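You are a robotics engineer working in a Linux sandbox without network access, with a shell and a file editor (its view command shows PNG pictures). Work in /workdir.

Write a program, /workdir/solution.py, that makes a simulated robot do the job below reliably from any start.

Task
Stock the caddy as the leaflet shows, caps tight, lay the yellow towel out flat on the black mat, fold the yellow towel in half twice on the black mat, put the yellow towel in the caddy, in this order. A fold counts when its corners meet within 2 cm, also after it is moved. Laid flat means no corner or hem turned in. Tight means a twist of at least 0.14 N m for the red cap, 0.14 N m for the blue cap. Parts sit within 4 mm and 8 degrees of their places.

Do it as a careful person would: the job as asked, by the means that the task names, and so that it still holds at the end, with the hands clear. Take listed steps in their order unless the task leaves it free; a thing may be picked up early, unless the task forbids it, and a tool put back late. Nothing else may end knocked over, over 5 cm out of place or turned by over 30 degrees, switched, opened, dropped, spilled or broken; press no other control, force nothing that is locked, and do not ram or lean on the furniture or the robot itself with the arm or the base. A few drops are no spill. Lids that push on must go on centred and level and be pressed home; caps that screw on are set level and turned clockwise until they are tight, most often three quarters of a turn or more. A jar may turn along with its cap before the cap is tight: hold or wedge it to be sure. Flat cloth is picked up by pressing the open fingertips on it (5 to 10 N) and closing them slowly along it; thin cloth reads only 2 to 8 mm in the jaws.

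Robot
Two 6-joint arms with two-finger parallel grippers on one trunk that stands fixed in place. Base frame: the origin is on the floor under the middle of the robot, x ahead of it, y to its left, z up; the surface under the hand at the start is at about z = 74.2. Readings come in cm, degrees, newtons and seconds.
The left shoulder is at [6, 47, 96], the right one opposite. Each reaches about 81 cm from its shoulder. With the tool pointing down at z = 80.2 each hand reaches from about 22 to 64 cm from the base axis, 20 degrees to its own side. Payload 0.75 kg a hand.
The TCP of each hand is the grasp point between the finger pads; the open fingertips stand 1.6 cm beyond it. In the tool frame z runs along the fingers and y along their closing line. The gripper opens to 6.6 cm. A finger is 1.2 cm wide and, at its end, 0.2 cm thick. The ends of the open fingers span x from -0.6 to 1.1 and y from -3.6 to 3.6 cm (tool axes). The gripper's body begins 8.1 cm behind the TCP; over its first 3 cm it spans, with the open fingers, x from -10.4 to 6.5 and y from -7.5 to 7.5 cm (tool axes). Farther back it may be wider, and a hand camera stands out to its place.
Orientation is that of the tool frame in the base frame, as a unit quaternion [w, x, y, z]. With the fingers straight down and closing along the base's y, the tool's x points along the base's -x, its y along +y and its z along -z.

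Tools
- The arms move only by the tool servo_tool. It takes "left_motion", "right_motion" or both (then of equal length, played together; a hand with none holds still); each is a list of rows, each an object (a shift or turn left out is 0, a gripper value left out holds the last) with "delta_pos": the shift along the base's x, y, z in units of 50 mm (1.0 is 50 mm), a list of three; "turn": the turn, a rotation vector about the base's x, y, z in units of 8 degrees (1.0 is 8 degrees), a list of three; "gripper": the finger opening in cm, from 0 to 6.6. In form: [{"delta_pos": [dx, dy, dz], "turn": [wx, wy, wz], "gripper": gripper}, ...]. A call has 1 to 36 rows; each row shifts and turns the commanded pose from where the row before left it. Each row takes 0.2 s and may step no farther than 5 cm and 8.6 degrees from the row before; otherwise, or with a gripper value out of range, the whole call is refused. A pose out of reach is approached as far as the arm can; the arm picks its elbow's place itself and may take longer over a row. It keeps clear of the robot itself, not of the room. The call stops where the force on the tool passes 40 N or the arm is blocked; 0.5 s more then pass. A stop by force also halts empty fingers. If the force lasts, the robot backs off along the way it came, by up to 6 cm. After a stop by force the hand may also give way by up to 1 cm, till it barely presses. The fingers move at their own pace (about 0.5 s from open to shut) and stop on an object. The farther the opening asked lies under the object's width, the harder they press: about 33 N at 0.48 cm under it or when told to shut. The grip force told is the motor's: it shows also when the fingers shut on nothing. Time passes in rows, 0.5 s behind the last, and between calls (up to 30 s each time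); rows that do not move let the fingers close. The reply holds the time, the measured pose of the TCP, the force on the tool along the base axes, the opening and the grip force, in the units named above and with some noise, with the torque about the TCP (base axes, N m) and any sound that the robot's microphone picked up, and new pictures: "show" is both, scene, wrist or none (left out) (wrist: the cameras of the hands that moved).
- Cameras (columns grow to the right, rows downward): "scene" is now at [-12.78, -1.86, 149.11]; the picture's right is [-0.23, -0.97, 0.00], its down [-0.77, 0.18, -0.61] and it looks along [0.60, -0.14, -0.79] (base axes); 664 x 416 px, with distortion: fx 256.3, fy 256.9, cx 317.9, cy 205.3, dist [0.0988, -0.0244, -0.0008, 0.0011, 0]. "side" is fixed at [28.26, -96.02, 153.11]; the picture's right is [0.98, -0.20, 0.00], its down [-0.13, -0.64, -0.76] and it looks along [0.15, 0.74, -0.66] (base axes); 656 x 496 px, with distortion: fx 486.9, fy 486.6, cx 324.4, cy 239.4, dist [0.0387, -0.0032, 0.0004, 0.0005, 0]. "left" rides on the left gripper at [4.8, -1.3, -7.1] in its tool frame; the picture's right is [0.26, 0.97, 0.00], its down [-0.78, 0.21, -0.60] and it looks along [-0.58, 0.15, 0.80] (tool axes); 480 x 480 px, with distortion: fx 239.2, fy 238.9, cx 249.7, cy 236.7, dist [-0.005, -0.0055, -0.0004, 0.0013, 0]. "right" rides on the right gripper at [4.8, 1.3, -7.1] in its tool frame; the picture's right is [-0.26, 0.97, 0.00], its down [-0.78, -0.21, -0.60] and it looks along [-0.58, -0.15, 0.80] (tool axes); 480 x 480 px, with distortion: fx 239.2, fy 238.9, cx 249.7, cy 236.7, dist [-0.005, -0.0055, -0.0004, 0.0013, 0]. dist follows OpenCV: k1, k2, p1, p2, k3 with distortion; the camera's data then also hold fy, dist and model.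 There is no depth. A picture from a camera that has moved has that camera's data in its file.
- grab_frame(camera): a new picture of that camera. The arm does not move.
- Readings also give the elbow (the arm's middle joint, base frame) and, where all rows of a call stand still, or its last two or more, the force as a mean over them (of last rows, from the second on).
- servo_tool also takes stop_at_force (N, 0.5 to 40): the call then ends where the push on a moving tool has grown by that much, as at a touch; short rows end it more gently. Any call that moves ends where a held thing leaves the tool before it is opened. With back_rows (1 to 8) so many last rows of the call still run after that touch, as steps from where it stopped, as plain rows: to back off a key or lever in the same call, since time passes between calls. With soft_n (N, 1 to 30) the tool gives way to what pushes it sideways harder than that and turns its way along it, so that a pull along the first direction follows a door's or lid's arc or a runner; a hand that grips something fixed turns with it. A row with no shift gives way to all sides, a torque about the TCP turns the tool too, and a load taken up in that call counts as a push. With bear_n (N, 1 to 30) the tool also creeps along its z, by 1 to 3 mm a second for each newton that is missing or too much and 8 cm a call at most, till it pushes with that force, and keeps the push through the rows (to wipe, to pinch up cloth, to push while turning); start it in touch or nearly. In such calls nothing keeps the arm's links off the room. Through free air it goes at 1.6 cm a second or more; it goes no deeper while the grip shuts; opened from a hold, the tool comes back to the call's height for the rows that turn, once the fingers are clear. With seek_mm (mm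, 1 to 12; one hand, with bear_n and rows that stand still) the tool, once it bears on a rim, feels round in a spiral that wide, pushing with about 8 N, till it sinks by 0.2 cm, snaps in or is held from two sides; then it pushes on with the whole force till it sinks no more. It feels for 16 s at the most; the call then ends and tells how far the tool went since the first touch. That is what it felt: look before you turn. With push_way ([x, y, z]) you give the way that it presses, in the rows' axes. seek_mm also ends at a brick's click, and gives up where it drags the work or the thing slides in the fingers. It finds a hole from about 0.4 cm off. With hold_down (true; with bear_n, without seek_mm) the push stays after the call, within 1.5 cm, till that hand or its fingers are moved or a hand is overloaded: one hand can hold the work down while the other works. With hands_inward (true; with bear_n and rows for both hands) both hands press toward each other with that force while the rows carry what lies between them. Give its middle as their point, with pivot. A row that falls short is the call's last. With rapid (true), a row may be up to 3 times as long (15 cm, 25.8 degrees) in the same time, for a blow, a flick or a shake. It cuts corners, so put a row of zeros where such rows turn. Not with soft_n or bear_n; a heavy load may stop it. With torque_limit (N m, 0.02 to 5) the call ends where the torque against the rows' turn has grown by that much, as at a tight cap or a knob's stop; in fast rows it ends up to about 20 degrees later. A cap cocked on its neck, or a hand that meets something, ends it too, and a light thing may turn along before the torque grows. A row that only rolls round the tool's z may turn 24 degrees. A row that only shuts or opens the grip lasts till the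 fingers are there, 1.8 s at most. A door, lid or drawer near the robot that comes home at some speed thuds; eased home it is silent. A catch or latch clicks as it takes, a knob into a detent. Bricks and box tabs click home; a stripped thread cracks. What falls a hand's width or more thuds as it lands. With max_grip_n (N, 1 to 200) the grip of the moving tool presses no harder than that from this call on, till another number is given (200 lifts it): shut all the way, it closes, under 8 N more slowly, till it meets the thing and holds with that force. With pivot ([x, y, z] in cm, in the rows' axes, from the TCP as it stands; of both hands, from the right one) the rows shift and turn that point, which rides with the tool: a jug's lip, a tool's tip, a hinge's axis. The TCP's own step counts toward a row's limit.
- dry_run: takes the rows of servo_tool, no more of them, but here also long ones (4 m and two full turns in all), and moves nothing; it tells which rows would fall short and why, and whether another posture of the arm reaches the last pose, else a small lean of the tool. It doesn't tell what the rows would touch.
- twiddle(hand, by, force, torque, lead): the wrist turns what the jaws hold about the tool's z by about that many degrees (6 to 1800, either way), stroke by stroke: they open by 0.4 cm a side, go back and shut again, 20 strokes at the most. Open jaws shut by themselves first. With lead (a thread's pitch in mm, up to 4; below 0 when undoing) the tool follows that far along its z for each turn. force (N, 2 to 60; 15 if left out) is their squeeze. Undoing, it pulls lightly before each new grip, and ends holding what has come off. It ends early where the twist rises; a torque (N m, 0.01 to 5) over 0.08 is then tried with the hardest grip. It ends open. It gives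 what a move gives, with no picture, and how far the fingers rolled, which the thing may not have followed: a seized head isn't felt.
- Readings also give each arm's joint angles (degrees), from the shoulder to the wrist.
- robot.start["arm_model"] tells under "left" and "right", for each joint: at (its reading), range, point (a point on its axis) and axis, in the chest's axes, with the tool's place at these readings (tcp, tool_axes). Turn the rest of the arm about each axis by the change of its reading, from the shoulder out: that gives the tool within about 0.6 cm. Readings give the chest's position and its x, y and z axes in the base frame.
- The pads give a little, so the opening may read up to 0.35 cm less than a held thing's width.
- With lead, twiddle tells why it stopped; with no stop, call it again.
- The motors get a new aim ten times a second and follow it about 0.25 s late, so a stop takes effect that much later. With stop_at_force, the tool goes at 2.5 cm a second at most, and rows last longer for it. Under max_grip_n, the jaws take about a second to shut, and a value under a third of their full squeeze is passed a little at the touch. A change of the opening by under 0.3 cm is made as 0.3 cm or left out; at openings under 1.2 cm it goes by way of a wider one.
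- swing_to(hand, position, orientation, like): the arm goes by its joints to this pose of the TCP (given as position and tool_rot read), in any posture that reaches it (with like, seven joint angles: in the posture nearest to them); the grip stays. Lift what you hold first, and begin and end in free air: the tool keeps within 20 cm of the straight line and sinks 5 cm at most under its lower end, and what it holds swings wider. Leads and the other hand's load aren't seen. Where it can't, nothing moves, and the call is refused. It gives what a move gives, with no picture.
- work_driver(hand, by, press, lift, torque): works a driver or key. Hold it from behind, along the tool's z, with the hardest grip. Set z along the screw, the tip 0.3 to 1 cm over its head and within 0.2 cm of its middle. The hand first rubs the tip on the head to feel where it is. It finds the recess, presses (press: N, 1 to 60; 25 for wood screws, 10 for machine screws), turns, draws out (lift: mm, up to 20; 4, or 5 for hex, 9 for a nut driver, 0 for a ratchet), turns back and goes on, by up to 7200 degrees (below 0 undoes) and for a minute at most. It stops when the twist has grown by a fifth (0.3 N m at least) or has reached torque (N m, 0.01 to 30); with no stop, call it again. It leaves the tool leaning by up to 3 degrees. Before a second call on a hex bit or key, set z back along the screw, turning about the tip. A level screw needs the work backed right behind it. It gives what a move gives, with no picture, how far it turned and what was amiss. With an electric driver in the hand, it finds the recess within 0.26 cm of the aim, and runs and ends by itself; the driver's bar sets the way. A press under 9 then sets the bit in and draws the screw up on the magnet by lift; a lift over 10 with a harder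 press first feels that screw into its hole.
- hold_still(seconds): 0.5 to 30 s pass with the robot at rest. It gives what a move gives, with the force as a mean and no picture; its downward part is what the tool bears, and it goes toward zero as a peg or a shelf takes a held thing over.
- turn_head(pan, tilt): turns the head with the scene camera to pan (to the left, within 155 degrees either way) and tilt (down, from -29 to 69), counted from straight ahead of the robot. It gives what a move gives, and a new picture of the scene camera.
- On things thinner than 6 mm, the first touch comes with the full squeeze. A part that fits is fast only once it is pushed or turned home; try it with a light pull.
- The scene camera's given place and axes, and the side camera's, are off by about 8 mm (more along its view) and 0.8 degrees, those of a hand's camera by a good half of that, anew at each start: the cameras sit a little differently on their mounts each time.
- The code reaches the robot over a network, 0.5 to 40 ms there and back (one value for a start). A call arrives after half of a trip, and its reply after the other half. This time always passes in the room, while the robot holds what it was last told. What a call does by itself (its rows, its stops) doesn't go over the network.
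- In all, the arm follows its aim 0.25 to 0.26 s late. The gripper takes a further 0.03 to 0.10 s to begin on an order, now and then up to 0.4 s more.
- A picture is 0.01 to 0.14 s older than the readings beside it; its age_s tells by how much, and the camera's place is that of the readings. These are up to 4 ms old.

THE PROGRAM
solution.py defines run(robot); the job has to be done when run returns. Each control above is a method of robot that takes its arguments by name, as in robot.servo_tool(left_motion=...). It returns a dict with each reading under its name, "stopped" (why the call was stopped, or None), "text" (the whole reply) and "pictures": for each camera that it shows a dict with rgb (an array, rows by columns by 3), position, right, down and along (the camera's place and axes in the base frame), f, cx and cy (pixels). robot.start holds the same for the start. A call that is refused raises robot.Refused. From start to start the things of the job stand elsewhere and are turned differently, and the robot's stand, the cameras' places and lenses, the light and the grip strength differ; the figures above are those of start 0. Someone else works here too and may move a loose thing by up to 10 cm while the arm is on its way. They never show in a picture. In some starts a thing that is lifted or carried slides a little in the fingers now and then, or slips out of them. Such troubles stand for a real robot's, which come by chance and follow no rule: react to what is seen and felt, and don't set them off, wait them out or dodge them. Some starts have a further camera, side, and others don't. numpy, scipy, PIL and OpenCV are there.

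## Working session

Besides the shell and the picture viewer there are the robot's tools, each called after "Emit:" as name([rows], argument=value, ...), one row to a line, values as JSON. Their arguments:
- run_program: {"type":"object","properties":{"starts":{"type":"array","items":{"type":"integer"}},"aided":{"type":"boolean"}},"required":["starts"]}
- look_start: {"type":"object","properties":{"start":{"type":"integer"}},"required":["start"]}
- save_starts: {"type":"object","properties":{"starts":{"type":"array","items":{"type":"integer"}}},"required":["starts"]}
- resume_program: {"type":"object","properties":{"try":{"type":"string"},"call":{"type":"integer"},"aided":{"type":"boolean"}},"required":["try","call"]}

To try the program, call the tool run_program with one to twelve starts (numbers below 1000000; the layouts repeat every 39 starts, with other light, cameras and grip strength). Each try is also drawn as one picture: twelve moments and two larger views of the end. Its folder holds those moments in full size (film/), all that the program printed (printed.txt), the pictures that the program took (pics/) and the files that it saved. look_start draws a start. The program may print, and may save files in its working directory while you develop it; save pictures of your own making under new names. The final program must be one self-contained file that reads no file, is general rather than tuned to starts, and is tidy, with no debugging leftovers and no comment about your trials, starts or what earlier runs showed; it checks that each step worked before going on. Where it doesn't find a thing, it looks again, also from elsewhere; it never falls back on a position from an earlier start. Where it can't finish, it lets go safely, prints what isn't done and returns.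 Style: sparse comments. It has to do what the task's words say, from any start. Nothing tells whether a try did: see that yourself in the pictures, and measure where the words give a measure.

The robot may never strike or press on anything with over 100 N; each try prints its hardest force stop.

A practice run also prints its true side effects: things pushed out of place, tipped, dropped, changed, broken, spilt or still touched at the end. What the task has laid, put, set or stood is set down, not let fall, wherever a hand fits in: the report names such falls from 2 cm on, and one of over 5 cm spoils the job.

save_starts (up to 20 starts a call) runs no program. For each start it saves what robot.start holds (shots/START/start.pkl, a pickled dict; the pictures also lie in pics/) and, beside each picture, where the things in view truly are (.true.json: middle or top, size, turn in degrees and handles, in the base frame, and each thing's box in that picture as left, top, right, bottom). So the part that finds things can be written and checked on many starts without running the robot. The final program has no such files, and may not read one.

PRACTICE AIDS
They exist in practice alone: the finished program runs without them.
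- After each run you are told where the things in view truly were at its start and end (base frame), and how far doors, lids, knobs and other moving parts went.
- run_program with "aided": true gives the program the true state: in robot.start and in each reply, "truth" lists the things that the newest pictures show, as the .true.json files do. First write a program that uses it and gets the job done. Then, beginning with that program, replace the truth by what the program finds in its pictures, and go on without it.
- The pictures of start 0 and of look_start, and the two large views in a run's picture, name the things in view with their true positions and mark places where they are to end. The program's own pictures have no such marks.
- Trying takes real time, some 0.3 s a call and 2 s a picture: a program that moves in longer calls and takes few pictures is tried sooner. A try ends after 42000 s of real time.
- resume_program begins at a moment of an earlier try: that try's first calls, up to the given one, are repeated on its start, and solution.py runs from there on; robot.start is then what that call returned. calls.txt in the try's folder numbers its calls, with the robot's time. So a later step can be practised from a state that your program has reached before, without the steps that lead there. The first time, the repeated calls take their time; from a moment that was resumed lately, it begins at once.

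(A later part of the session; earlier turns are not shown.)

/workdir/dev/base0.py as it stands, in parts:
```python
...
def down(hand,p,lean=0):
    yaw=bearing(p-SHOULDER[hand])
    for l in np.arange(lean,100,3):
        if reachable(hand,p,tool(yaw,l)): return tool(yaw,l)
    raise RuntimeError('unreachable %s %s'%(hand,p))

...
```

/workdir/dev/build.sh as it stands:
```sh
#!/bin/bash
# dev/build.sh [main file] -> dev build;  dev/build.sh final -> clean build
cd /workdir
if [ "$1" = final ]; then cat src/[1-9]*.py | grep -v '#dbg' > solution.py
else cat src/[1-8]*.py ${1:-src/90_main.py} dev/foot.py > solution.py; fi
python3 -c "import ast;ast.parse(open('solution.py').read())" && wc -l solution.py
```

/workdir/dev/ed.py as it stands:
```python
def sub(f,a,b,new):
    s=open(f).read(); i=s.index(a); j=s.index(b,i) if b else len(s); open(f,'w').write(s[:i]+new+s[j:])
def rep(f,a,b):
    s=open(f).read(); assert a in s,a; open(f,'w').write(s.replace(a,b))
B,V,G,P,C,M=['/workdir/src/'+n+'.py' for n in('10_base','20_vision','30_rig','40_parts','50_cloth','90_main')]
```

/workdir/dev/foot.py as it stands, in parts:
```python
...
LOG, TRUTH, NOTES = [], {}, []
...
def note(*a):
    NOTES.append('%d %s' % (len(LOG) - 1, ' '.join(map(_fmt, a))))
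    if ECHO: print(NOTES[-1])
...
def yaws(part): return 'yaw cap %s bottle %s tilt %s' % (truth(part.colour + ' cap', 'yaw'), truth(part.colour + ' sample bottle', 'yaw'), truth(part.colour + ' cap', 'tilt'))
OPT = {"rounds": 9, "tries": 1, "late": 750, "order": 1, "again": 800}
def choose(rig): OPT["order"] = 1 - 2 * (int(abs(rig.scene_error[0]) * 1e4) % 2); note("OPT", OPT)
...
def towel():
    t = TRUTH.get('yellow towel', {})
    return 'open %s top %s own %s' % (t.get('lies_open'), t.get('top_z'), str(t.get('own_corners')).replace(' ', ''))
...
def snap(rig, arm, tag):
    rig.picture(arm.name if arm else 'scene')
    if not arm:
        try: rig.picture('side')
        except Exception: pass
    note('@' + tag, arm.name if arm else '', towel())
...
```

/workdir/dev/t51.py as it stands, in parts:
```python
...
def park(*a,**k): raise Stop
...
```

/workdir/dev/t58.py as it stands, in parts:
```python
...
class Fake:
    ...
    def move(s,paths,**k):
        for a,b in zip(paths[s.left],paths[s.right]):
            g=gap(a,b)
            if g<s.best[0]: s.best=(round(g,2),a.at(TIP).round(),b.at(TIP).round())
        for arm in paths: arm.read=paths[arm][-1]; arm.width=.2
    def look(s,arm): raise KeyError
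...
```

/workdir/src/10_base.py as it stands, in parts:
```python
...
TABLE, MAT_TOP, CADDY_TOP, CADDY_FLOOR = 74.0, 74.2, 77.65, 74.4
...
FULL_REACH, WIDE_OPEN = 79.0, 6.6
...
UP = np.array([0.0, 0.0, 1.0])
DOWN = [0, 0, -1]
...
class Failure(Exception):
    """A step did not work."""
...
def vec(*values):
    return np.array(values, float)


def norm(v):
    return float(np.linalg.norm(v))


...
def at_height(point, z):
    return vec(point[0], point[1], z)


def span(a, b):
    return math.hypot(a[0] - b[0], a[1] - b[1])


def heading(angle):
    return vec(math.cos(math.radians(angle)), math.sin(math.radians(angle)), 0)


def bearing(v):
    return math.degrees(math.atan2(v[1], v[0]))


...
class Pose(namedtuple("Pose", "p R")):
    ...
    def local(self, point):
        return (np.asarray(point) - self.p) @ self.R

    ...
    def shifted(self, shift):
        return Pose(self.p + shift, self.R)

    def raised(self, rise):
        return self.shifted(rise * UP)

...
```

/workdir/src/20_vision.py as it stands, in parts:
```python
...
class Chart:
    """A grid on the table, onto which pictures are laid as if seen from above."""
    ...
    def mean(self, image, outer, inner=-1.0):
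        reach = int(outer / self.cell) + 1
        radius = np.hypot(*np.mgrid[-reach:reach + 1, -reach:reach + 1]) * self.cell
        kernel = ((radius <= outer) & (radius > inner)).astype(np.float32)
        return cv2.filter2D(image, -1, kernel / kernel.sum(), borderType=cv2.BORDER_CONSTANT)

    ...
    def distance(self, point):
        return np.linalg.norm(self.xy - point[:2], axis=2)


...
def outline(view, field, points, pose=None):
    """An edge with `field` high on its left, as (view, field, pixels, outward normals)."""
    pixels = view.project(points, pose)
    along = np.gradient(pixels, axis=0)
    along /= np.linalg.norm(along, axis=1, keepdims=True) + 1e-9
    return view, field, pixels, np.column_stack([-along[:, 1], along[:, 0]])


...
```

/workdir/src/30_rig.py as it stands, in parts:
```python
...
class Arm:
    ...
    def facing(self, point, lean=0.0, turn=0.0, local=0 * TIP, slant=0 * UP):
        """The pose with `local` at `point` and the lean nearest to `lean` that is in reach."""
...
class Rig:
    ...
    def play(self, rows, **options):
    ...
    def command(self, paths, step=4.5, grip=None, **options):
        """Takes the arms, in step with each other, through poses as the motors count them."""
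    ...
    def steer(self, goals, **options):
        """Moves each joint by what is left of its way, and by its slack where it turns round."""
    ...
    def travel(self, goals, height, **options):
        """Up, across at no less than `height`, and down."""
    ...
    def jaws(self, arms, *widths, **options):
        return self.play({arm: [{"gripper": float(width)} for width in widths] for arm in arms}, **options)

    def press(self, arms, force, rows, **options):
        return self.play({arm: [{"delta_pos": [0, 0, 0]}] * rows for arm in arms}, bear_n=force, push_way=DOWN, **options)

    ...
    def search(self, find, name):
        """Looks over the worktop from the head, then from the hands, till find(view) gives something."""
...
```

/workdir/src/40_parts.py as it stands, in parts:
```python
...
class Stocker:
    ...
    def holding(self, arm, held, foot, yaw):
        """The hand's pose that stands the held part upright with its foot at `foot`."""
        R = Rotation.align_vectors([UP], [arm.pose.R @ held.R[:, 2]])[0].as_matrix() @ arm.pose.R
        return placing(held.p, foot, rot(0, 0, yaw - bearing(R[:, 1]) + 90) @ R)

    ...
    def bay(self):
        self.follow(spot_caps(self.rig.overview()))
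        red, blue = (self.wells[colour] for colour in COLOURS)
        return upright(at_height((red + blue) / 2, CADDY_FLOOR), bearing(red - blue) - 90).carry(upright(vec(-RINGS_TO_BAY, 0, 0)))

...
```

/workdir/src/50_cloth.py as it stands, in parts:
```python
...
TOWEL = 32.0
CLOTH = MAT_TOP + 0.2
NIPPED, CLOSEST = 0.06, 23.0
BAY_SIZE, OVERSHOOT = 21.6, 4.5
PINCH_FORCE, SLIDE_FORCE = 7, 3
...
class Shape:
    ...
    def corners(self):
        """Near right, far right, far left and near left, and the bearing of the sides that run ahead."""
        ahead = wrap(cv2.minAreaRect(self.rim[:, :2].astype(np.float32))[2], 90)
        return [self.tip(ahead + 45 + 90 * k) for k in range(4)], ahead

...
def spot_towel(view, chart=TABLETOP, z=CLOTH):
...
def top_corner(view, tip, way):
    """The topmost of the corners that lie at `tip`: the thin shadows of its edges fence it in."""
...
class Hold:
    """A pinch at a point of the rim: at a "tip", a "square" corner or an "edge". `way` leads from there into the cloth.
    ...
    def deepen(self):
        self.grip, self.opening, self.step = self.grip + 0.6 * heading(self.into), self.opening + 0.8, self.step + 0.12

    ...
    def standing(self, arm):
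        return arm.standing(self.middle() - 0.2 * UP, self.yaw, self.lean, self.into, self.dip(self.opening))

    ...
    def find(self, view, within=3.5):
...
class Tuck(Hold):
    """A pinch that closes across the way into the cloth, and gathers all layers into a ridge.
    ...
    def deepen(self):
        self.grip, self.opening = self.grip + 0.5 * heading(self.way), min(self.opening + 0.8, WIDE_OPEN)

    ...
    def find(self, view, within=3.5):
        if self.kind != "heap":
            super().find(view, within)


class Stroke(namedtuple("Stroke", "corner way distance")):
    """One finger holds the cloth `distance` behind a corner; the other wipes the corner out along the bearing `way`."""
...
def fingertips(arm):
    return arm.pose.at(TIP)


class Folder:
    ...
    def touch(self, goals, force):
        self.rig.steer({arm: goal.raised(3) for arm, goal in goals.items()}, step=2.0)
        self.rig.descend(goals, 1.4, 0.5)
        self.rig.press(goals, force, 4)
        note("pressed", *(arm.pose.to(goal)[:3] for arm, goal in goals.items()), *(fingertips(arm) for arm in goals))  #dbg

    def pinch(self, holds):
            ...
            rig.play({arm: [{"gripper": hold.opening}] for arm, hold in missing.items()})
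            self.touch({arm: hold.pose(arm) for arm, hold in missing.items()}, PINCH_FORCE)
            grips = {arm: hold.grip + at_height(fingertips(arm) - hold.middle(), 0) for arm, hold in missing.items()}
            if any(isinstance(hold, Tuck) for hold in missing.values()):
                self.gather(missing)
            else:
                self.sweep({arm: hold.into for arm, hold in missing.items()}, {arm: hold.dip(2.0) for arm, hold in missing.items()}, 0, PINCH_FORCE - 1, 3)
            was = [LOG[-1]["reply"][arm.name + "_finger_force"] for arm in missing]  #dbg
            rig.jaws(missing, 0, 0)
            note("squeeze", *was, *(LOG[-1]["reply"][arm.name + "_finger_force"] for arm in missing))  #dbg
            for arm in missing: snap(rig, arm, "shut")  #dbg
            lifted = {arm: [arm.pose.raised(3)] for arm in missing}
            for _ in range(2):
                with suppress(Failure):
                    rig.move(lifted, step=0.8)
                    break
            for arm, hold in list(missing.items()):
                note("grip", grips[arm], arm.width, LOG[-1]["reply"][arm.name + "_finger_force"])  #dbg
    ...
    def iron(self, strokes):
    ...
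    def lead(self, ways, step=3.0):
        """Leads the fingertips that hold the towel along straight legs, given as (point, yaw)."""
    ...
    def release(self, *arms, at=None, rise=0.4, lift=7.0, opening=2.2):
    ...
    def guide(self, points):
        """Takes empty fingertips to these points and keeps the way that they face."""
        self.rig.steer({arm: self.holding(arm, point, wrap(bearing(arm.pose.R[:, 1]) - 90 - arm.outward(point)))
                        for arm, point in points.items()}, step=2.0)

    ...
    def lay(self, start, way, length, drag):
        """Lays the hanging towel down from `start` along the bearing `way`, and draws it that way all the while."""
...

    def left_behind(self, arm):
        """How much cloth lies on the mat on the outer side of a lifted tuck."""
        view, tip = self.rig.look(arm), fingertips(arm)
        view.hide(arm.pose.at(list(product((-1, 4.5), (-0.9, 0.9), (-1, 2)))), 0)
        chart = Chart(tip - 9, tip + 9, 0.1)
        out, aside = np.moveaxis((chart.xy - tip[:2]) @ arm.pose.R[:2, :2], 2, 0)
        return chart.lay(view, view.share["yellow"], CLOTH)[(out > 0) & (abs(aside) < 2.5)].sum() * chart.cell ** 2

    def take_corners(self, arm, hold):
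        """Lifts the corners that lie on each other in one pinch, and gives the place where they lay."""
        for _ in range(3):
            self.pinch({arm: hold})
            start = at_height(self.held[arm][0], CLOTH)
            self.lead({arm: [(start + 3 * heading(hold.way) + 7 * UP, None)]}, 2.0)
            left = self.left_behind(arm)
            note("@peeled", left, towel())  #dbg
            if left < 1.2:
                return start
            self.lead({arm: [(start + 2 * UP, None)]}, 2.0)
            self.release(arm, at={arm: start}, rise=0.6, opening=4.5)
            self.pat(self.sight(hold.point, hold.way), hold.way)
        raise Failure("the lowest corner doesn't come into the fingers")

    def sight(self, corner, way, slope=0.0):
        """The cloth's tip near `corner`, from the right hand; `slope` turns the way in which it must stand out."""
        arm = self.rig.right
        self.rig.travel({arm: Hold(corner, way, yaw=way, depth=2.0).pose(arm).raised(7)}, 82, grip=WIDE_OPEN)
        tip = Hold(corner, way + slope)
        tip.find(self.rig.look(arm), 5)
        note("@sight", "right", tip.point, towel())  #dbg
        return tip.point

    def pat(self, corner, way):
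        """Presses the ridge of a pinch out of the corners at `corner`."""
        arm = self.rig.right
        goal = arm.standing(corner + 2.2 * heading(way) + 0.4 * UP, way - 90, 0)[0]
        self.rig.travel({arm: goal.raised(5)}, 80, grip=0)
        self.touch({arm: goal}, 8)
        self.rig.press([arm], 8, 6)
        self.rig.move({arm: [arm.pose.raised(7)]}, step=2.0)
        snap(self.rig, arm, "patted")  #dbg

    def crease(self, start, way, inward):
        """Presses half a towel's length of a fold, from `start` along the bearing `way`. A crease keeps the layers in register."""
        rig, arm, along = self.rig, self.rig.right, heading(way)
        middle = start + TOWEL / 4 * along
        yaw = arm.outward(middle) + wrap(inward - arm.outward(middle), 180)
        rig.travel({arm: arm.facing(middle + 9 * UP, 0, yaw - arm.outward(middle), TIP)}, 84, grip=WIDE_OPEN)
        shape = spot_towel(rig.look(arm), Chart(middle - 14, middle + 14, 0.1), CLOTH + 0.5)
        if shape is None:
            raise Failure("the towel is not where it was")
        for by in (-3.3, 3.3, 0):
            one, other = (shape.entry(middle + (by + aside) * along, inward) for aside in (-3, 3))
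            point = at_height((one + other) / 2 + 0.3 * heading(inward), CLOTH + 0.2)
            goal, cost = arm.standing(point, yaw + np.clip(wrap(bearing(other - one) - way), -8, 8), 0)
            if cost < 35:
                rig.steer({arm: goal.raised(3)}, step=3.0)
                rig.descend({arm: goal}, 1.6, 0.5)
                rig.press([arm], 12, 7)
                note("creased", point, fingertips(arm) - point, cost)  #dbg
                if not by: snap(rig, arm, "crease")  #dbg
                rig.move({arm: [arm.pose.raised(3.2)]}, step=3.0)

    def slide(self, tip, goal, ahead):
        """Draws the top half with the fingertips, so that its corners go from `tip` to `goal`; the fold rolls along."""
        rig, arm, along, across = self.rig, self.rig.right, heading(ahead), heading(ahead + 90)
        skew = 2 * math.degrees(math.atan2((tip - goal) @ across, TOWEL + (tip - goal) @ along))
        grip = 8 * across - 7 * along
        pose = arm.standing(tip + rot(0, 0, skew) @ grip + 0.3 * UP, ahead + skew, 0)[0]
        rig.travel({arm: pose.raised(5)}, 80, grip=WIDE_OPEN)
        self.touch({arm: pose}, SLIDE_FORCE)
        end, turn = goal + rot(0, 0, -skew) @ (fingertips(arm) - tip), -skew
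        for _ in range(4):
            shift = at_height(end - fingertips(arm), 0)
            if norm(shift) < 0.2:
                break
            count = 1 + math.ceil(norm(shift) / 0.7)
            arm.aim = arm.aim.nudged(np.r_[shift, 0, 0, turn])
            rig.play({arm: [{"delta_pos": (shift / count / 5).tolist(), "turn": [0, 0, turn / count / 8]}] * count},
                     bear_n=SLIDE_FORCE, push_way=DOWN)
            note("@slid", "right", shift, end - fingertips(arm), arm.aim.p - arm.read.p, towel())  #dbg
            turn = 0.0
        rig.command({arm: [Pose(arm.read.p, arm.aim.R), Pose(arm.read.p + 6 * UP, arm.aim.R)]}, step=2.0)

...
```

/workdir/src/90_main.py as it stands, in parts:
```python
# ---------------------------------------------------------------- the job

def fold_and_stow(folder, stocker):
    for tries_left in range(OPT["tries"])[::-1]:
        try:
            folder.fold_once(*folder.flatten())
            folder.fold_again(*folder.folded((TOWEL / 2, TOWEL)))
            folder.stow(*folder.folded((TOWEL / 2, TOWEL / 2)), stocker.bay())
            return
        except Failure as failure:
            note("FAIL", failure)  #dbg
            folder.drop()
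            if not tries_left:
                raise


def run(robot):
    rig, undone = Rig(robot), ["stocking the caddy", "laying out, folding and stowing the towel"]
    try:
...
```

View /workdir/v/a.png

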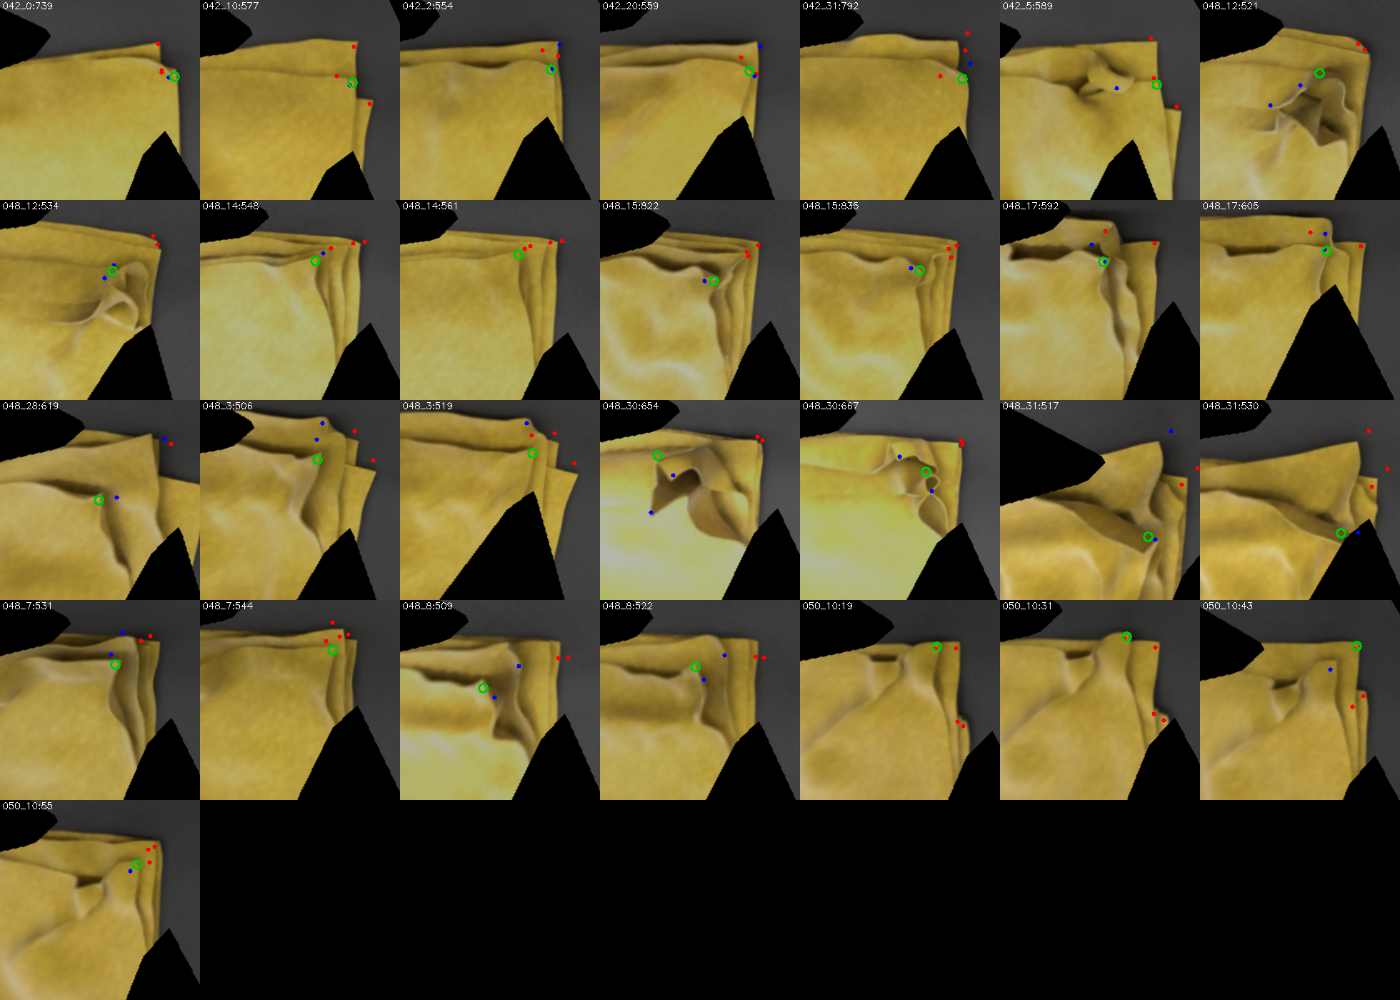

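```bash
cd /workdir && cat > /tmp/e.py <<'EOF'
exec(open('/workdir/dev/ed.py').read())
s=open(C).read()
a=s.index('    def left_behind(self, arm):')
s=s[:a]+'''    def take_corners(self, arm, hold):
        """Lifts the two corners that lie on each other in one pinch, and gives the place where they lay."""
        for _ in range(3):
            self.pinch({arm: hold})
            start = at_height(self.held[arm][0], CLOTH)
            self.lead({arm: [(start + 5 * heading(hold.way) + 6.5 * UP, None)]}, 2.0)
            view, chart = self.rig.look(arm), Chart(start - 3, start + 3, 0.1)
            left_behind = chart.lay(view, view.share["yellow"], CLOTH)[chart.distance(start - 0.8 * heading(hold.way)) < 1.8].mean()
            note("@peeled", left_behind, start, towel())  #dbg
            if "own_corners" in TRUTH.get("yellow towel", {}): left_behind = 1.0 * any(span(c, start) < 8 and c[2] < CLOTH + 1.5 for c in TRUTH["yellow towel"]["own_corners"])  #dbg
            if left_behind < 0.25:
                return start
            self.lead({arm: [(start + 2 * UP, None)]}, 2.0)
            self.release(arm, at={arm: start}, rise=0.9, lift=5.0)
            self.iron({arm: Stroke(hold.point + 1.5 * heading(hold.into + 90), hold.into + 190, 4.6)})
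            hold.deepen()
        raise Failure("the lower corner doesn't come into the fingers")

    def sight(self, corner, way):
        """Of the corners that lie on each other near `corner`: the topmost, and the corner of their outline."""
        arm, stack = self.rig.right, Hold(corner, way, "square", yaw=way, depth=2.0)
        self.rig.travel({arm: stack.pose(arm).raised(7)}, 82, grip=WIDE_OPEN)
        view = self.rig.look(arm)
        stack.find(view, 5)
        top = top_corner(view, stack.point, way)
        note("@sight", "right", top, stack.point, towel())  #dbg
        return top, stack.point

    def pat(self, points, yaw):
        arm = self.rig.right
        goals = [arm.standing(point + 0.4 * UP, yaw, 0)[0] for point in points]
        self.rig.travel({arm: goals[0].raised(5)}, 84, grip=0)
        for goal in goals:
            self.touch({arm: goal}, 8)
            self.rig.press([arm], 8, 4)
            self.rig.move({arm: [arm.pose.raised(4)]}, step=2.0)
            snap(self.rig, arm, "patted")  #dbg

'''+s[s.index('    def crease(self'):s.index('    def slide(self')]+'''    def slide(self, tip, goal, way):
        """Draws the top half with the fingertips, so that its corners go from `tip` to `goal`; the fold rolls along."""
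        rig, arm = self.rig, self.rig.right
        pose = arm.standing(tip + 4 * heading(way) + 0.3 * UP, way - 90, 0)[0]
        rig.travel({arm: pose.raised(5)}, 80, grip=0)
        self.touch({arm: pose}, SLIDE_FORCE)
        end = fingertips(arm) + goal - tip
        for _ in range(5):
            shift = at_height(end - fingertips(arm), 0)
            if norm(shift) < 0.2:
                break
            count = 1 + math.ceil(norm(shift) / 0.7)
            arm.aim = arm.aim.shifted(shift)
            rig.play({arm: [{"delta_pos": (shift / count / 5).tolist()}] * count}, bear_n=SLIDE_FORCE, push_way=DOWN)
            note("slid", shift, end - fingertips(arm), arm.aim.p - arm.read.p)  #dbg
        rig.command({arm: [Pose(arm.read.p, arm.aim.R), Pose(arm.read.p + 6 * UP, arm.aim.R)]}, step=2.0)

    def fold_again(self, corners, ahead):
        """Takes the near end of the strip over onto the far one. The hands work close together, so they lean apart."""
        rig, (left, right) = self.rig, self.rig.arms
        along, across, middle = heading(ahead), heading(ahead + 90), np.mean(corners, 0)
        for by in (TOWEL / 2, 0):
            self.crease(corners[3] + by * along, ahead, ahead - 90)
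        snap(rig, right, "creased")  #dbg
        pair = Hold(corners[0], ahead + 45, "square", ahead, 3.3, 2.6 * across, ahead + 90, step=0.25)
        spine = Hold(corners[3], ahead - 45, "tip", ahead, 2.4, -1.0 * across, ahead - 90, 33, 0.25)
        start = self.take_corners(right, pair)
        self.slants[right] = 34 * across
        self.lead({right: [(start + 3 * UP, ahead + 90)]})
        rig.steer({right: self.holding(right, *self.held[right])})
        snap(self.rig, right, "leant")  #dbg
        self.pinch({left: spine})
        self.slants[left] = -self.slants[right]
        apart, draw = max((spine.point + spine.grip - start) @ across - 1, 10.0), (max(self.near + 5, 33) - middle[0]) * along
        mark, start = Hold(corners[1] + draw, ahead + 135, "square"), start + ((middle + draw - start) @ along) * along

        def over(point):
            return {left: [(point + apart * across, ahead - 90)], right: [(point, ahead + 90)]}

        for by, height in ((-10.5, 10.5), (-5, 12), (1, 12), (TOWEL / 2 - 6.5, 5.5)):
            self.lead(over(start + by * along + height * UP), 2.0)
        mark.find(rig.look(right))
        end = mark.point + (pair.grip @ across - 0.2) * across - (pair.grip @ along - 0.4) * along
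        note("@end", mark.point, pair.grip, end, apart, towel())  #dbg
        self.lead(over(end + 3.5 * UP), 1.5)
        self.release(left, rise=1.6, lift=5.0)
        self.guide({left: fingertips(left) + vec(0, 10, 4)})
        rig.park(left)
        self.slants = {}
        self.lead({right: [(end + 3 * UP, ahead + 90)]}, 1.5)
        self.release(right, at={right: end}, rise=1.3, lift=5.0)
        self.sight(mark.point, mark.way)  #dbg
        self.iron({right: Stroke(mark.point + 0.8 * across, ahead - 20, 4.6)})
        goal = mark.point - 0.6 * along
        for slides_left in (2, 1, 0):
            top, outer = self.sight(goal, mark.way)
            if span(top, goal) < 0.8 or not slides_left:
                break
            self.slide(top, goal, mark.way)

    def stow(self, corners, ahead, bay):
        """Carries the towel by its closed corner, and draws it along a diagonal of the bay as it lays it down."""
        arm, way, slope = self.rig.right, ahead - 45, bay.R @ heading(-45)
        self.crease(corners[3], ahead - 90, ahead)
        self.crease(corners[3], ahead, ahead - 90)
        self.sight(corners[1], ahead + 135)  #dbg
        self.pinch({arm: Tuck(corners[3], way, "stack", 2.4, WIDE_OPEN, 0)})
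        start, yaw, self.bay = at_height(self.held[arm][0], CLOTH), bearing(-slope), bay
        self.lead({arm: [(start + 3 * heading(way) + 8 * UP, None), (start + 10 * heading(way) + 27 * UP, None)]}, 2.0)
        self.lead({arm: [(bay.p - 13 * slope + 27 * UP, yaw)] * 3}, 2.0)
        snap(self.rig, None, "hang")  #dbg
        legs = [(bay.p + by * slope + height * UP, yaw) for by, height in
                ((-11.5, 23), (-8.5, 20.5), (-7.5, 17), (-2, 14.5), (3, 10.5), (7.5, 5.5), (9.8, 2.5))]
        self.lead({arm: legs[:3]}, 1.5); snap(self.rig, None, "rim"); legs = legs[3:]  #dbg
        self.lead({arm: legs}, 1.5)
        self.release(arm, rise=0.7, opening=5.0)
        self.sight(at_height(bay.p - 11 * slope, CLOTH), yaw - 180)  #dbg
        self.pat([bay.p + by * slope for by in (6.5, 2, -3)], yaw)
        top, outer = self.sight(at_height(bay.p - 11 * slope, CLOTH), yaw - 180)
        self.rig.travel({arm: arm.facing(bay.p - 2 * slope, 0, 30 * arm.side, vec(2, 0, 20))}, 88, grip=WIDE_OPEN); snap(self.rig, arm, "bay")  #dbg
        shape = self.rig.search(lambda view: spot_towel(view, z=CADDY_TOP), "towel")
        reach = abs(bay.local(shape.rim)[:, :2]).max()
        note("@stowed", shape.area, bay.local(shape.middle), reach, towel())  #dbg
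        if reach > BAY_SIZE / 2 + 1.5 or not 0.12 < shape.area / TOWEL ** 2 < 0.31:
            raise Failure("the towel doesn't lie folded in the caddy")
'''
s=s.replace("            rig.jaws(missing, 0, 0)\n","            rig.jaws(missing, 0, 0, max_grip_n=40)\n").replace("BAY_SIZE, OVERSHOOT = 21.6, 4.5","BAY_SIZE = 21.6").replace("(one + other) / 2 + 0.3 * heading(inward)","(one + other) / 2 + 0.2 * heading(inward)")
open(C,'w').write(s)
EOF
python3 /tmp/e.py; sed -i 's/"late": 750/"late": 650/' dev/foot.py; grep -n "def bay" -A12 src/40_parts.py; dev/build.sh; time timeout 560 python3 dev/mock.py 44.5 -8 1 late=60 lax=1 again=0 2>&1 | tail -60 | cut -c1-200
```

```text
297:    def bay(self):
298-        self.follow(spot_caps(self.rig.overview()))
299-        red, blue = (self.wells[colour] for colour in COLOURS)
300-        return upright(at_height((red + blue) / 2, CADDY_FLOOR), bearing(red - blue) - 90).carry(upright(vec(-RINGS_TO_BAY, 0, 0)))
301-
302-    def stock(self):
303-        self.survey()
304-        for part in self.parts:
305-            for tries_left in (3, 2, 1, 0):
306-                try:
307-                    (self.screw_cap if part.kind == "cap" else self.seat_bottle)(part, self.fetch(part))
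308-                    break
309-                except Failure as failure:
1827 solution.py
Traceback (most recent call last):
  File "/workdir/dev/mock.py", line 96, in <module>
    try: fold_and_stow(f,St())
         ~~~~~~~~~~~~~^^^^^^^^
  File "<string>", line 6, in fold_and_stow
  File "/workdir/src/50_cloth.py", line 550, in flatten
    raise Failure("the towel doesn't come to lie flat")
Failure: the towel doesn't come to lie flat

1 state 537.56 -37.18 [20.59 21.98 24.96 21.92] 2.82 False 1.00 [45.00 25.00] [57.25 6.75] [70.75 27.75] [55.00 43.00]
1 judged False False 0 0
67 FAIL the towel doesn't open
75 state 476.62 -11.77 [38.21 5.71 39.78 7.65] 11.27 False 95.90 [51.25 -15.25] [56.25 -18.00] [62.75 21.25] [55.25 22.75]
75 judged False False 0 0
170 state 1071.19 -0.58 [32.51 32.25 31.51 32.27] 0.72 False 216.00 [33.50 -16.00] [65.75 -16.00] [66.50 15.50] [34.25 16.50]
178 state 1071.19 -0.58 [32.51 32.25 31.51 32.27] 0.72 False 225.50 [33.50 -16.00] [65.75 -16.00] [66.50 15.50] [34.25 16.50]
178 judged True True 0.15 0.07
178 FAIL the towel doesn't come to lie flat
clock 226.2000000000343 gap (np.float64(5.918293350636476), array([54.39, 15.58, 81.24]), array([36.08, -4.22, 82.25]))
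real	0m14.104s
user	0m14.083s
sys	0m0.204s
```

```bash
cd /workdir && time timeout 560 python3 dev/mock.py 44.5 -8 1 late=140 lax=1 again=0 2>&1 | tail -70 | cut -c1-200
```

```text
1 state 537.56 -37.18 [20.59 21.98 24.96 21.92] 2.82 False 1.00 [45.00 25.00] [57.25 6.75] [70.75 27.75] [55.00 43.00]
1 judged False False 0 0
67 FAIL the towel doesn't open
75 state 476.62 -11.77 [38.21 5.71 39.78 7.65] 11.27 False 95.90 [51.25 -15.25] [56.25 -18.00] [62.75 21.25] [55.25 22.75]
75 judged False False 0 0
170 state 1071.19 -0.58 [32.51 32.25 31.51 32.27] 0.72 False 216.00 [33.50 -16.00] [65.75 -16.00] [66.50 15.50] [34.25 16.50]
178 state 1071.19 -0.58 [32.51 32.25 31.51 32.27] 0.72 False 225.50 [33.50 -16.00] [65.75 -16.00] [66.50 15.50] [34.25 16.50]
178 judged True True 0.15 0.07
207 state 995.75 0.00 [30.75 32.75 31.00 32.75] 2.75 True 257.00 [26.25 -23.50] [59.00 -23.50] [59.00 7.50] [26.25 7.25]
215 state 995.75 0.00 [30.75 32.75 31.00 32.75] 2.75 True 267.30 [26.25 -23.50] [59.00 -23.50] [59.00 7.50] [26.25 7.25]
215 judged True False 0.10 0.21
270 state 526.94 0.52 [15.50 31.77 14.61 33.50] 1.57 True 329.20 [31.00 -17.75] [62.75 -16.50] [64.50 -2.00] [31.00 -2.25]
309 @peeled 0.00 [34.40 -14.64 74.40] open None top 82.3 own [[59.4,-14.0,74.4],[62.1,-16.5,74.4],[34.1,-11.4,81.5],[38.5,-13.5,78
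380 state 295.50 -3.37 [16.26 16.30 13.53 18.98] 2.44 True 454.30 [32.75 -17.25] [49.00 -18.50] [51.75 -5.25] [33.25 -1.00]
clock 567.5999999997576 gap (np.float64(2.0539576498869883), array([32.26,  3.33, 93.65]), array([60.38,  2.65, 93.26]))
real	0m28.064s
user	0m27.695s
sys	0m0.508s
```

Emit:
run_program(starts=[1,2,4,5,9,10,20,21,26,27,29,33], aided=true)

```text
start 1: the program ran to its end; ended at 919 s after 756 calls; force stops 0; side effects: none; picture: runs/051_start1/film.png
truly, at the start (base frame, cm): red sample bottle middle [34.6, 20.8, 78.3], turned -137.0 degrees; blue sample bottle middle [31.3, 43.7, 78.3], turned -67.0 degrees; red cap middle [44.1, 31.8, 74.8], turned 56.0 degrees; blue cap middle [25.3, 23.1, 74.8], turned -23.0 degrees; yellow towel middle [54.9, 31.3, 76.2], its own corners [[48.4, 29.7, 74.1], [53.6, 20.4, 74.1], [58.3, 21.4, 74.1], [57.2, 45.8, 74.6]], 23% lying open; black mat top [44.5, -8.0, 74.2], turned -90.0 degrees; caddy top [38.0, -44.5, 74.4], turned -90.0 degrees
truly, at the end (base frame, cm): red sample bottle middle [52.7, -38.7, 78.7], turned -23.0 degrees; blue sample bottle middle [52.7, -50.3, 78.7], turned -6.0 degrees; red cap middle [52.7, -38.7, 82.5], turned 153.0 degrees; blue cap middle [52.7, -50.3, 82.5], turned 83.0 degrees; yellow towel middle [45.7, -11.7, 74.6], its own corners [[62.2, -18.4, 74.3], [59.7, -18.0, 74.5], [31.4, -19.3, 74.3], [32.6, -18.3, 74.7]], 47% lying open; black mat top [44.5, -8.0, 74.2], turned -90.0 degrees; caddy top [38.2, -44.5, 74.4], turned -90.0 degrees; caddy middle [41.7, -44.5, 75.8], turned -90.0 degrees
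Not done: laying out, folding and stowing the towel (the lower corner doesn't come into the fingers).

start 2: the program ran to its end; ended at 1129 s after 912 calls; force stops 1, the hardest at 48 N; side effects: none; picture: runs/051_start2/film.png
truly, at the start (base frame, cm): red sample bottle middle [35.7, 6.2, 78.4], turned -46.0 degrees; blue sample bottle middle [30.8, 28.3, 78.3], turned 47.0 degrees; red cap middle [38.0, 15.9, 74.8], turned 95.0 degrees; blue cap middle [29.0, 15.9, 74.8], turned -155.0 degrees; yellow towel middle [56.4, 17.7, 76.0], its own corners [[50.1, 17.0, 74.1], [53.8, 6.1, 74.1], [60.0, 9.1, 74.9], [57.8, 31.3, 74.1]], 22% lying open; black mat top [44.5, -18.0, 74.2], turned -90.0 degrees; caddy top [38.0, -54.5, 74.4], turned -90.0 degrees
truly, at the end (base frame, cm): red sample bottle middle [52.8, -48.7, 78.7], turned 58.0 degrees; blue sample bottle middle [52.7, -60.3, 78.7], turned 98.0 degrees; red cap middle [52.8, -48.7, 82.5], turned -171.0 degrees; blue cap middle [52.7, -60.3, 82.5], turned -84.0 degrees; yellow towel middle [38.3, -55.6, 75.3], its own corners [[31.3, -46.8, 74.8], [33.2, -47.5, 74.7], [30.1, -48.1, 75.0], [29.2, -49.3, 75.7]], 25% lying open; black mat top [44.5, -18.0, 74.2], turned -90.0 degrees; caddy top [38.3, -54.5, 74.4], turned -90.0 degrees; caddy middle [41.8, -54.5, 75.8], turned -90.0 degrees
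Done.

start 4: the program ran to its end; ended at 851 s after 665 calls; force stops 0; side effects: none; picture: runs/051_start4/film.png
truly, at the start (base frame, cm): red sample bottle middle [33.3, 25.0, 78.3], turned 37.0 degrees; blue sample bottle middle [41.6, 32.3, 78.3], turned -90.0 degrees; red cap middle [46.0, 18.0, 74.8], turned -131.0 degrees; blue cap middle [33.6, 36.6, 74.8], turned -18.0 degrees; yellow towel middle [57.4, 28.3, 76.0], its own corners [[51.9, 26.6, 74.1], [56.5, 15.9, 74.7], [59.7, 19.6, 74.9], [55.7, 43.0, 75.0]], 19% lying open; black mat top [44.5, -8.0, 74.2], turned -90.0 degrees; caddy top [38.0, -44.5, 74.4], turned -90.0 degrees
truly, at the end (base frame, cm): red sample bottle middle [52.8, -38.6, 78.7], turned 157.0 degrees; blue sample bottle middle [52.8, -50.3, 78.7], turned -8.0 degrees; red cap middle [52.8, -38.6, 82.5], turned -14.0 degrees; blue cap middle [52.8, -50.3, 82.5], turned 63.0 degrees; yellow towel middle [38.7, -45.6, 75.4], its own corners [[29.5, -38.8, 74.7], [30.9, -41.1, 74.5], [30.0, -41.8, 74.5], [28.1, -39.3, 75.3]], 24% lying open; black mat top [44.5, -8.0, 74.2], turned -90.0 degrees; caddy top [38.2, -44.5, 74.4], turned -90.0 degrees; caddy middle [41.7, -44.5, 75.8], turned -90.0 degrees
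Done.

start 5: the program ran to its end; ended at 883 s after 674 calls; force stops 1, the hardest at 40 N; side effects: none; picture: runs/051_start5/film.png
truly, at the start (base frame, cm): red sample bottle middle [30.6, 12.4, 78.3], turned 79.0 degrees; blue sample bottle middle [36.7, 20.4, 78.3], turned -44.0 degrees; red cap middle [39.5, 11.3, 74.8], turned -114.0 degrees; blue cap middle [38.3, 32.0, 74.8], turned -3.0 degrees; yellow towel middle [58.5, 22.6, 76.0], its own corners [[52.6, 23.1, 74.1], [54.1, 11.5, 74.1], [55.0, 14.3, 77.4], [60.0, 36.5, 74.1]], 21% lying open; black mat top [44.5, -18.0, 74.2], turned -90.0 degrees; caddy top [38.0, -54.5, 74.4], turned -90.0 degrees; caddy middle [41.5, -54.5, 75.8], turned -90.0 degrees
truly, at the end (base frame, cm): red sample bottle middle [53.0, -48.7, 78.7], turned -153.0 degrees; blue sample bottle middle [52.8, -60.3, 78.7], turned 40.0 degrees; red cap middle [53.0, -48.7, 82.5], turned 2.0 degrees; blue cap middle [52.8, -60.3, 82.5], turned 64.0 degrees; yellow towel middle [39.2, -54.5, 75.7], its own corners [[34.7, -44.0, 75.8], [34.1, -44.7, 74.8], [34.2, -46.4, 74.9], [36.3, -47.4, 74.5]], 20% lying open; black mat top [44.5, -18.0, 74.2], turned -90.0 degrees; caddy top [38.4, -54.4, 74.4], turned -91.0 degrees; caddy middle [41.9, -54.4, 75.8], turned -91.0 degrees
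Done.

start 9: the program ran to its end; ended at 683 s after 543 calls; force stops 0; side effects: none; picture: runs/051_start9/film.png
truly, at the start (base frame, cm): red sample bottle middle [31.4, 10.2, 78.3], turned -56.0 degrees; blue sample bottle middle [40.1, 16.4, 78.3], turned 40.0 degrees; red cap middle [44.0, 3.6, 74.8], turned 65.0 degrees; blue cap middle [33.0, 25.2, 74.8], turned 99.0 degrees; yellow towel middle [57.4, 14.1, 76.0], its own corners [[52.2, 10.6, 74.1], [59.9, 2.1, 74.1], [60.4, 5.7, 76.0], [53.8, 27.7, 74.1]], 20% lying open; black mat top [44.5, -23.0, 74.2], turned -90.0 degrees; caddy top [38.0, -59.5, 74.4], turned -90.0 degrees
truly, at the end (base frame, cm): red sample bottle middle [52.6, -53.8, 78.7], turned 56.0 degrees; blue sample bottle middle [52.6, -65.4, 78.7], turned 122.0 degrees; red cap middle [52.6, -53.8, 82.5], turned 169.0 degrees; blue cap middle [52.6, -65.4, 82.5], turned 179.0 degrees; yellow towel middle [42.9, -17.3, 74.7], its own corners [[48.1, -26.6, 75.3], [50.0, -24.7, 74.3], [48.5, -25.4, 74.5], [50.6, -24.9, 75.5]], 28% lying open; black mat top [44.5, -23.0, 74.2], turned -90.0 degrees; caddy top [38.2, -59.5, 74.4], turned -90.0 degrees; caddy middle [41.7, -59.5, 75.8], turned -90.0 degrees
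Not done: laying out, folding and stowing the towel (the left hand can't reach that far).

start 10: the program ran to its end; ended at 1075 s after 838 calls; force stops 0; side effects: none; picture: runs/051_start10/film.png
truly, at the start (base frame, cm): red sample bottle middle [35.8, 30.6, 78.3], turned -122.0 degrees; blue sample bottle middle [26.2, 40.3, 78.3], turned 93.0 degrees; red cap middle [39.5, 40.9, 74.8], turned 38.0 degrees; blue cap middle [34.9, 22.8, 74.8], turned 152.0 degrees; yellow towel middle [56.1, 29.8, 76.0], its own corners [[50.7, 27.7, 74.1], [54.9, 18.0, 74.1], [56.7, 20.4, 75.0], [50.5, 41.0, 74.1]], 20% lying open; black mat top [44.5, -8.0, 74.2], turned -90.0 degrees; caddy top [38.0, -44.5, 74.4], turned -90.0 degrees
truly, at the end (base frame, cm): red sample bottle middle [52.8, -38.6, 78.7], turned -2.0 degrees; blue sample bottle middle [52.7, -50.3, 78.7], turned -173.0 degrees; red cap middle [52.8, -38.6, 82.5], turned 127.0 degrees; blue cap middle [52.7, -50.3, 82.5], turned -90.0 degrees; yellow towel middle [37.7, -45.9, 75.5], its own corners [[27.4, -41.0, 75.5], [29.8, -39.8, 76.5], [29.4, -39.7, 74.5], [31.4, -39.0, 75.6]], 20% lying open; black mat top [44.5, -8.0, 74.2], turned -90.0 degrees; caddy top [38.3, -44.5, 74.4], turned -90.0 degrees; caddy middle [41.8, -44.5, 75.8], turned -90.0 degrees
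Done.

start 20: the program ran to its end; ended at 858 s after 656 calls; force stops 1, the hardest at 40 N; side effects: none; picture: runs/051_start20/film.png
truly, at the start (base frame, cm): red sample bottle middle [27.9, 6.1, 78.3], turned 79.0 degrees; blue sample bottle middle [40.9, 20.6, 78.3], turned 6.0 degrees; red cap middle [41.6, 4.1, 74.8], turned -142.0 degrees; blue cap middle [40.2, 13.6, 74.8], turned 116.0 degrees; yellow towel middle [58.5, 14.8, 76.1], its own corners [[52.4, 14.6, 74.1], [54.2, 3.3, 74.1], [57.4, 5.9, 78.8], [61.2, 29.0, 74.1]], 21% lying open; black mat top [44.5, -23.0, 74.2], turned -90.0 degrees; caddy top [38.0, -59.5, 74.4], turned -90.0 degrees; caddy middle [41.5, -59.5, 75.8], turned -90.0 degrees
truly, at the end (base frame, cm): red sample bottle middle [52.7, -53.7, 78.7], turned -164.0 degrees; blue sample bottle middle [52.5, -65.4, 78.7], turned 110.0 degrees; red cap middle [52.7, -53.7, 82.5], turned -35.0 degrees; blue cap middle [52.5, -65.4, 82.5], turned -144.0 degrees; yellow towel middle [40.4, -59.8, 75.3], its own corners [[34.3, -51.6, 74.5], [34.3, -53.1, 74.5], [34.8, -49.9, 75.1], [33.9, -50.5, 74.5]], 23% lying open; black mat top [44.5, -23.0, 74.2], turned -90.0 degrees; caddy top [38.2, -59.5, 74.4], turned -90.0 degrees; caddy middle [41.7, -59.5, 75.8], turned -90.0 degrees
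Done.

start 21: the program ran to its end; ended at 979 s after 757 calls; force stops 0; side effects: none; picture: runs/051_start21/film.png
truly, at the start (base frame, cm): red sample bottle middle [33.8, 22.6, 78.3], turned 19.0 degrees; blue sample bottle middle [32.0, 39.9, 78.3], turned -73.0 degrees; red cap middle [26.0, 33.1, 74.8], turned 6.0 degrees; blue cap middle [44.0, 20.8, 74.8], turned -55.0 degrees; yellow towel middle [57.2, 34.0, 76.1], its own corners [[50.6, 33.2, 74.1], [52.0, 23.6, 74.1], [56.3, 24.8, 76.2], [59.0, 46.8, 74.1]], 19% lying open; black mat top [44.5, -8.0, 74.2], turned -90.0 degrees; caddy top [38.0, -44.5, 74.4], turned -90.0 degrees
truly, at the end (base frame, cm): red sample bottle middle [52.7, -38.6, 78.7], turned 141.0 degrees; blue sample bottle middle [52.6, -50.3, 78.7], turned 22.0 degrees; red cap middle [52.7, -38.6, 82.5], turned 123.0 degrees; blue cap middle [52.6, -50.3, 82.5], turned 60.0 degrees; yellow towel middle [37.2, -45.6, 75.4], its own corners [[27.5, -40.9, 74.5], [28.0, -42.2, 74.8], [28.4, -39.9, 76.0], [30.7, -37.6, 74.5]], 23% lying open; black mat top [44.5, -8.0, 74.2], turned -90.0 degrees; caddy top [38.2, -44.5, 74.4], turned -90.0 degrees; caddy middle [41.7, -44.5, 75.8], turned -90.0 degrees
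Done.

start 26: the program ran to its end; ended at 901 s after 707 calls; force stops 0; side effects: none; picture: runs/051_start26/film.png
truly, at the start (base frame, cm): red sample bottle middle [45.5, 9.1, 78.3], turned -8.0 degrees; blue sample bottle middle [42.4, 27.7, 78.3], turned -114.0 degrees; red cap middle [41.0, 18.7, 74.8], turned -18.0 degrees; blue cap middle [32.4, 16.0, 74.8], turned -156.0 degrees; yellow towel middle [64.1, 17.5, 76.0], its own corners [[57.9, 17.9, 74.1], [59.8, 6.8, 74.1], [61.4, 10.0, 76.3], [67.3, 31.7, 74.2]], 19% lying open; black mat top [49.5, -18.0, 74.2], turned -90.0 degrees; caddy top [43.0, -54.5, 74.4], turned -90.0 degrees
truly, at the end (base frame, cm): red sample bottle middle [57.9, -48.7, 78.7], turned 85.0 degrees; blue sample bottle middle [57.8, -60.3, 78.7], turned -41.0 degrees; red cap middle [57.9, -48.7, 82.5], turned 70.0 degrees; blue cap middle [57.8, -60.3, 82.5], turned -60.0 degrees; yellow towel middle [43.9, -54.9, 75.5], its own corners [[36.0, -49.7, 74.5], [37.1, -50.6, 74.5], [36.1, -46.9, 74.5], [34.0, -48.6, 75.3]], 24% lying open; black mat top [49.5, -18.0, 74.2], turned -90.0 degrees; caddy top [43.3, -54.5, 74.4], turned -90.0 degrees; caddy middle [46.8, -54.5, 75.8], turned -90.0 degrees
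Done.

start 27: the program ran to its end; ended at 822 s after 650 calls; force stops 1, the hardest at 44 N; side effects: none; picture: runs/051_start27/film.png
truly, at the start (base frame, cm): red sample bottle middle [41.4, 20.5, 78.3], turned -48.0 degrees; blue sample bottle middle [28.3, 37.1, 78.3], turned -22.0 degrees; red cap middle [39.0, 41.6, 74.8], turned 138.0 degrees; blue cap middle [28.1, 18.9, 74.8], turned 165.0 degrees; yellow towel middle [52.6, 31.1, 76.2], its own corners [[46.6, 30.0, 74.1], [52.2, 20.9, 74.1], [54.8, 21.6, 76.7], [52.8, 44.8, 74.2]], 21% lying open; black mat top [44.5, -8.0, 74.2], turned -90.0 degrees; caddy top [38.0, -44.5, 74.4], turned -90.0 degrees
truly, at the end (base frame, cm): red sample bottle middle [52.7, -38.6, 78.7], turned 70.0 degrees; blue sample bottle middle [52.7, -50.2, 78.7], turned 56.0 degrees; red cap middle [52.7, -38.6, 82.5], turned -131.0 degrees; blue cap middle [52.7, -50.2, 82.5], turned -86.0 degrees; yellow towel middle [37.6, -45.4, 75.6], its own corners [[28.4, -40.2, 76.5], [31.3, -39.8, 74.5], [28.4, -40.8, 74.8], [28.0, -42.4, 75.4]], 20% lying open; black mat top [44.5, -8.0, 74.2], turned -90.0 degrees; caddy top [38.2, -44.4, 74.4], turned -90.0 degrees; caddy middle [41.7, -44.4, 75.8], turned -90.0 degrees
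Done.

start 29: the program ran to its end; ended at 1057 s after 837 calls; force stops 1, the hardest at 40 N; side effects: none; picture: runs/051_start29/film.png
truly, at the start (base frame, cm): red sample bottle middle [40.6, 25.3, 78.3], turned -116.0 degrees; blue sample bottle middle [45.6, 16.3, 78.3], turned -52.0 degrees; red cap middle [32.1, 23.6, 74.8], turned 5.0 degrees; blue cap middle [48.9, 30.6, 74.8], turned -177.0 degrees; yellow towel middle [61.1, 24.3, 76.0], its own corners [[55.3, 22.7, 74.1], [58.9, 12.2, 74.2], [62.5, 15.3, 76.3], [61.2, 38.6, 74.1]], 21% lying open; black mat top [49.5, -13.0, 74.2], turned -90.0 degrees; caddy top [43.0, -49.5, 74.4], turned -90.0 degrees
truly, at the end (base frame, cm): red sample bottle middle [57.7, -43.6, 78.7], turned -18.0 degrees; blue sample bottle middle [57.7, -55.3, 78.7], turned 48.0 degrees; red cap middle [57.7, -43.6, 82.5], turned 113.0 degrees; blue cap middle [57.7, -55.3, 82.5], turned -95.0 degrees; yellow towel middle [42.0, -50.2, 75.6], its own corners [[32.4, -45.3, 74.9], [34.1, -43.8, 74.8], [32.9, -45.1, 74.5], [34.1, -45.0, 74.7]], 20% lying open; black mat top [49.5, -13.0, 74.2], turned -90.0 degrees; caddy top [43.2, -49.5, 74.4], turned -90.0 degrees; caddy middle [46.7, -49.5, 75.8], turned -90.0 degrees
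Done.

start 33: the program ran to its end; ended at 870 s after 669 calls; force stops 0; side effects: none; picture: runs/051_start33/film.png
truly, at the start (base frame, cm): red sample bottle middle [29.7, 25.3, 78.3], turned -95.0 degrees; blue sample bottle middle [40.7, 27.7, 78.3], turned 120.0 degrees; red cap middle [43.3, 37.9, 74.8], turned 9.0 degrees; blue cap middle [35.8, 18.7, 74.8], turned -176.0 degrees; yellow towel middle [58.1, 27.6, 76.2], its own corners [[51.8, 27.0, 74.1], [54.5, 16.0, 74.1], [56.6, 20.5, 77.0], [59.1, 39.6, 74.1]], 20% lying open; black mat top [44.5, -8.0, 74.2], turned -90.0 degrees; caddy top [38.0, -44.5, 74.4], turned -90.0 degrees
truly, at the end (base frame, cm): red sample bottle middle [52.7, -38.6, 78.7], turned -148.0 degrees; blue sample bottle middle [52.7, -50.2, 78.7], turned -147.0 degrees; red cap middle [52.7, -38.6, 82.5], turned 100.0 degrees; blue cap middle [52.7, -50.2, 82.5], turned -68.0 degrees; yellow towel middle [49.9, 1.1, 74.4], its own corners [[34.6, 18.5, 74.1], [66.6, 14.3, 74.1], [65.4, -14.0, 74.4], [34.0, -13.9, 74.3]], 93% lying open; black mat top [44.5, -8.0, 74.2], turned -90.0 degrees; caddy top [38.2, -44.4, 74.4], turned -90.0 degrees; caddy middle [41.7, -44.4, 75.8], turned -90.0 degrees
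Not done: laying out, folding and stowing the towel (the towel doesn't come to lie flat).
```

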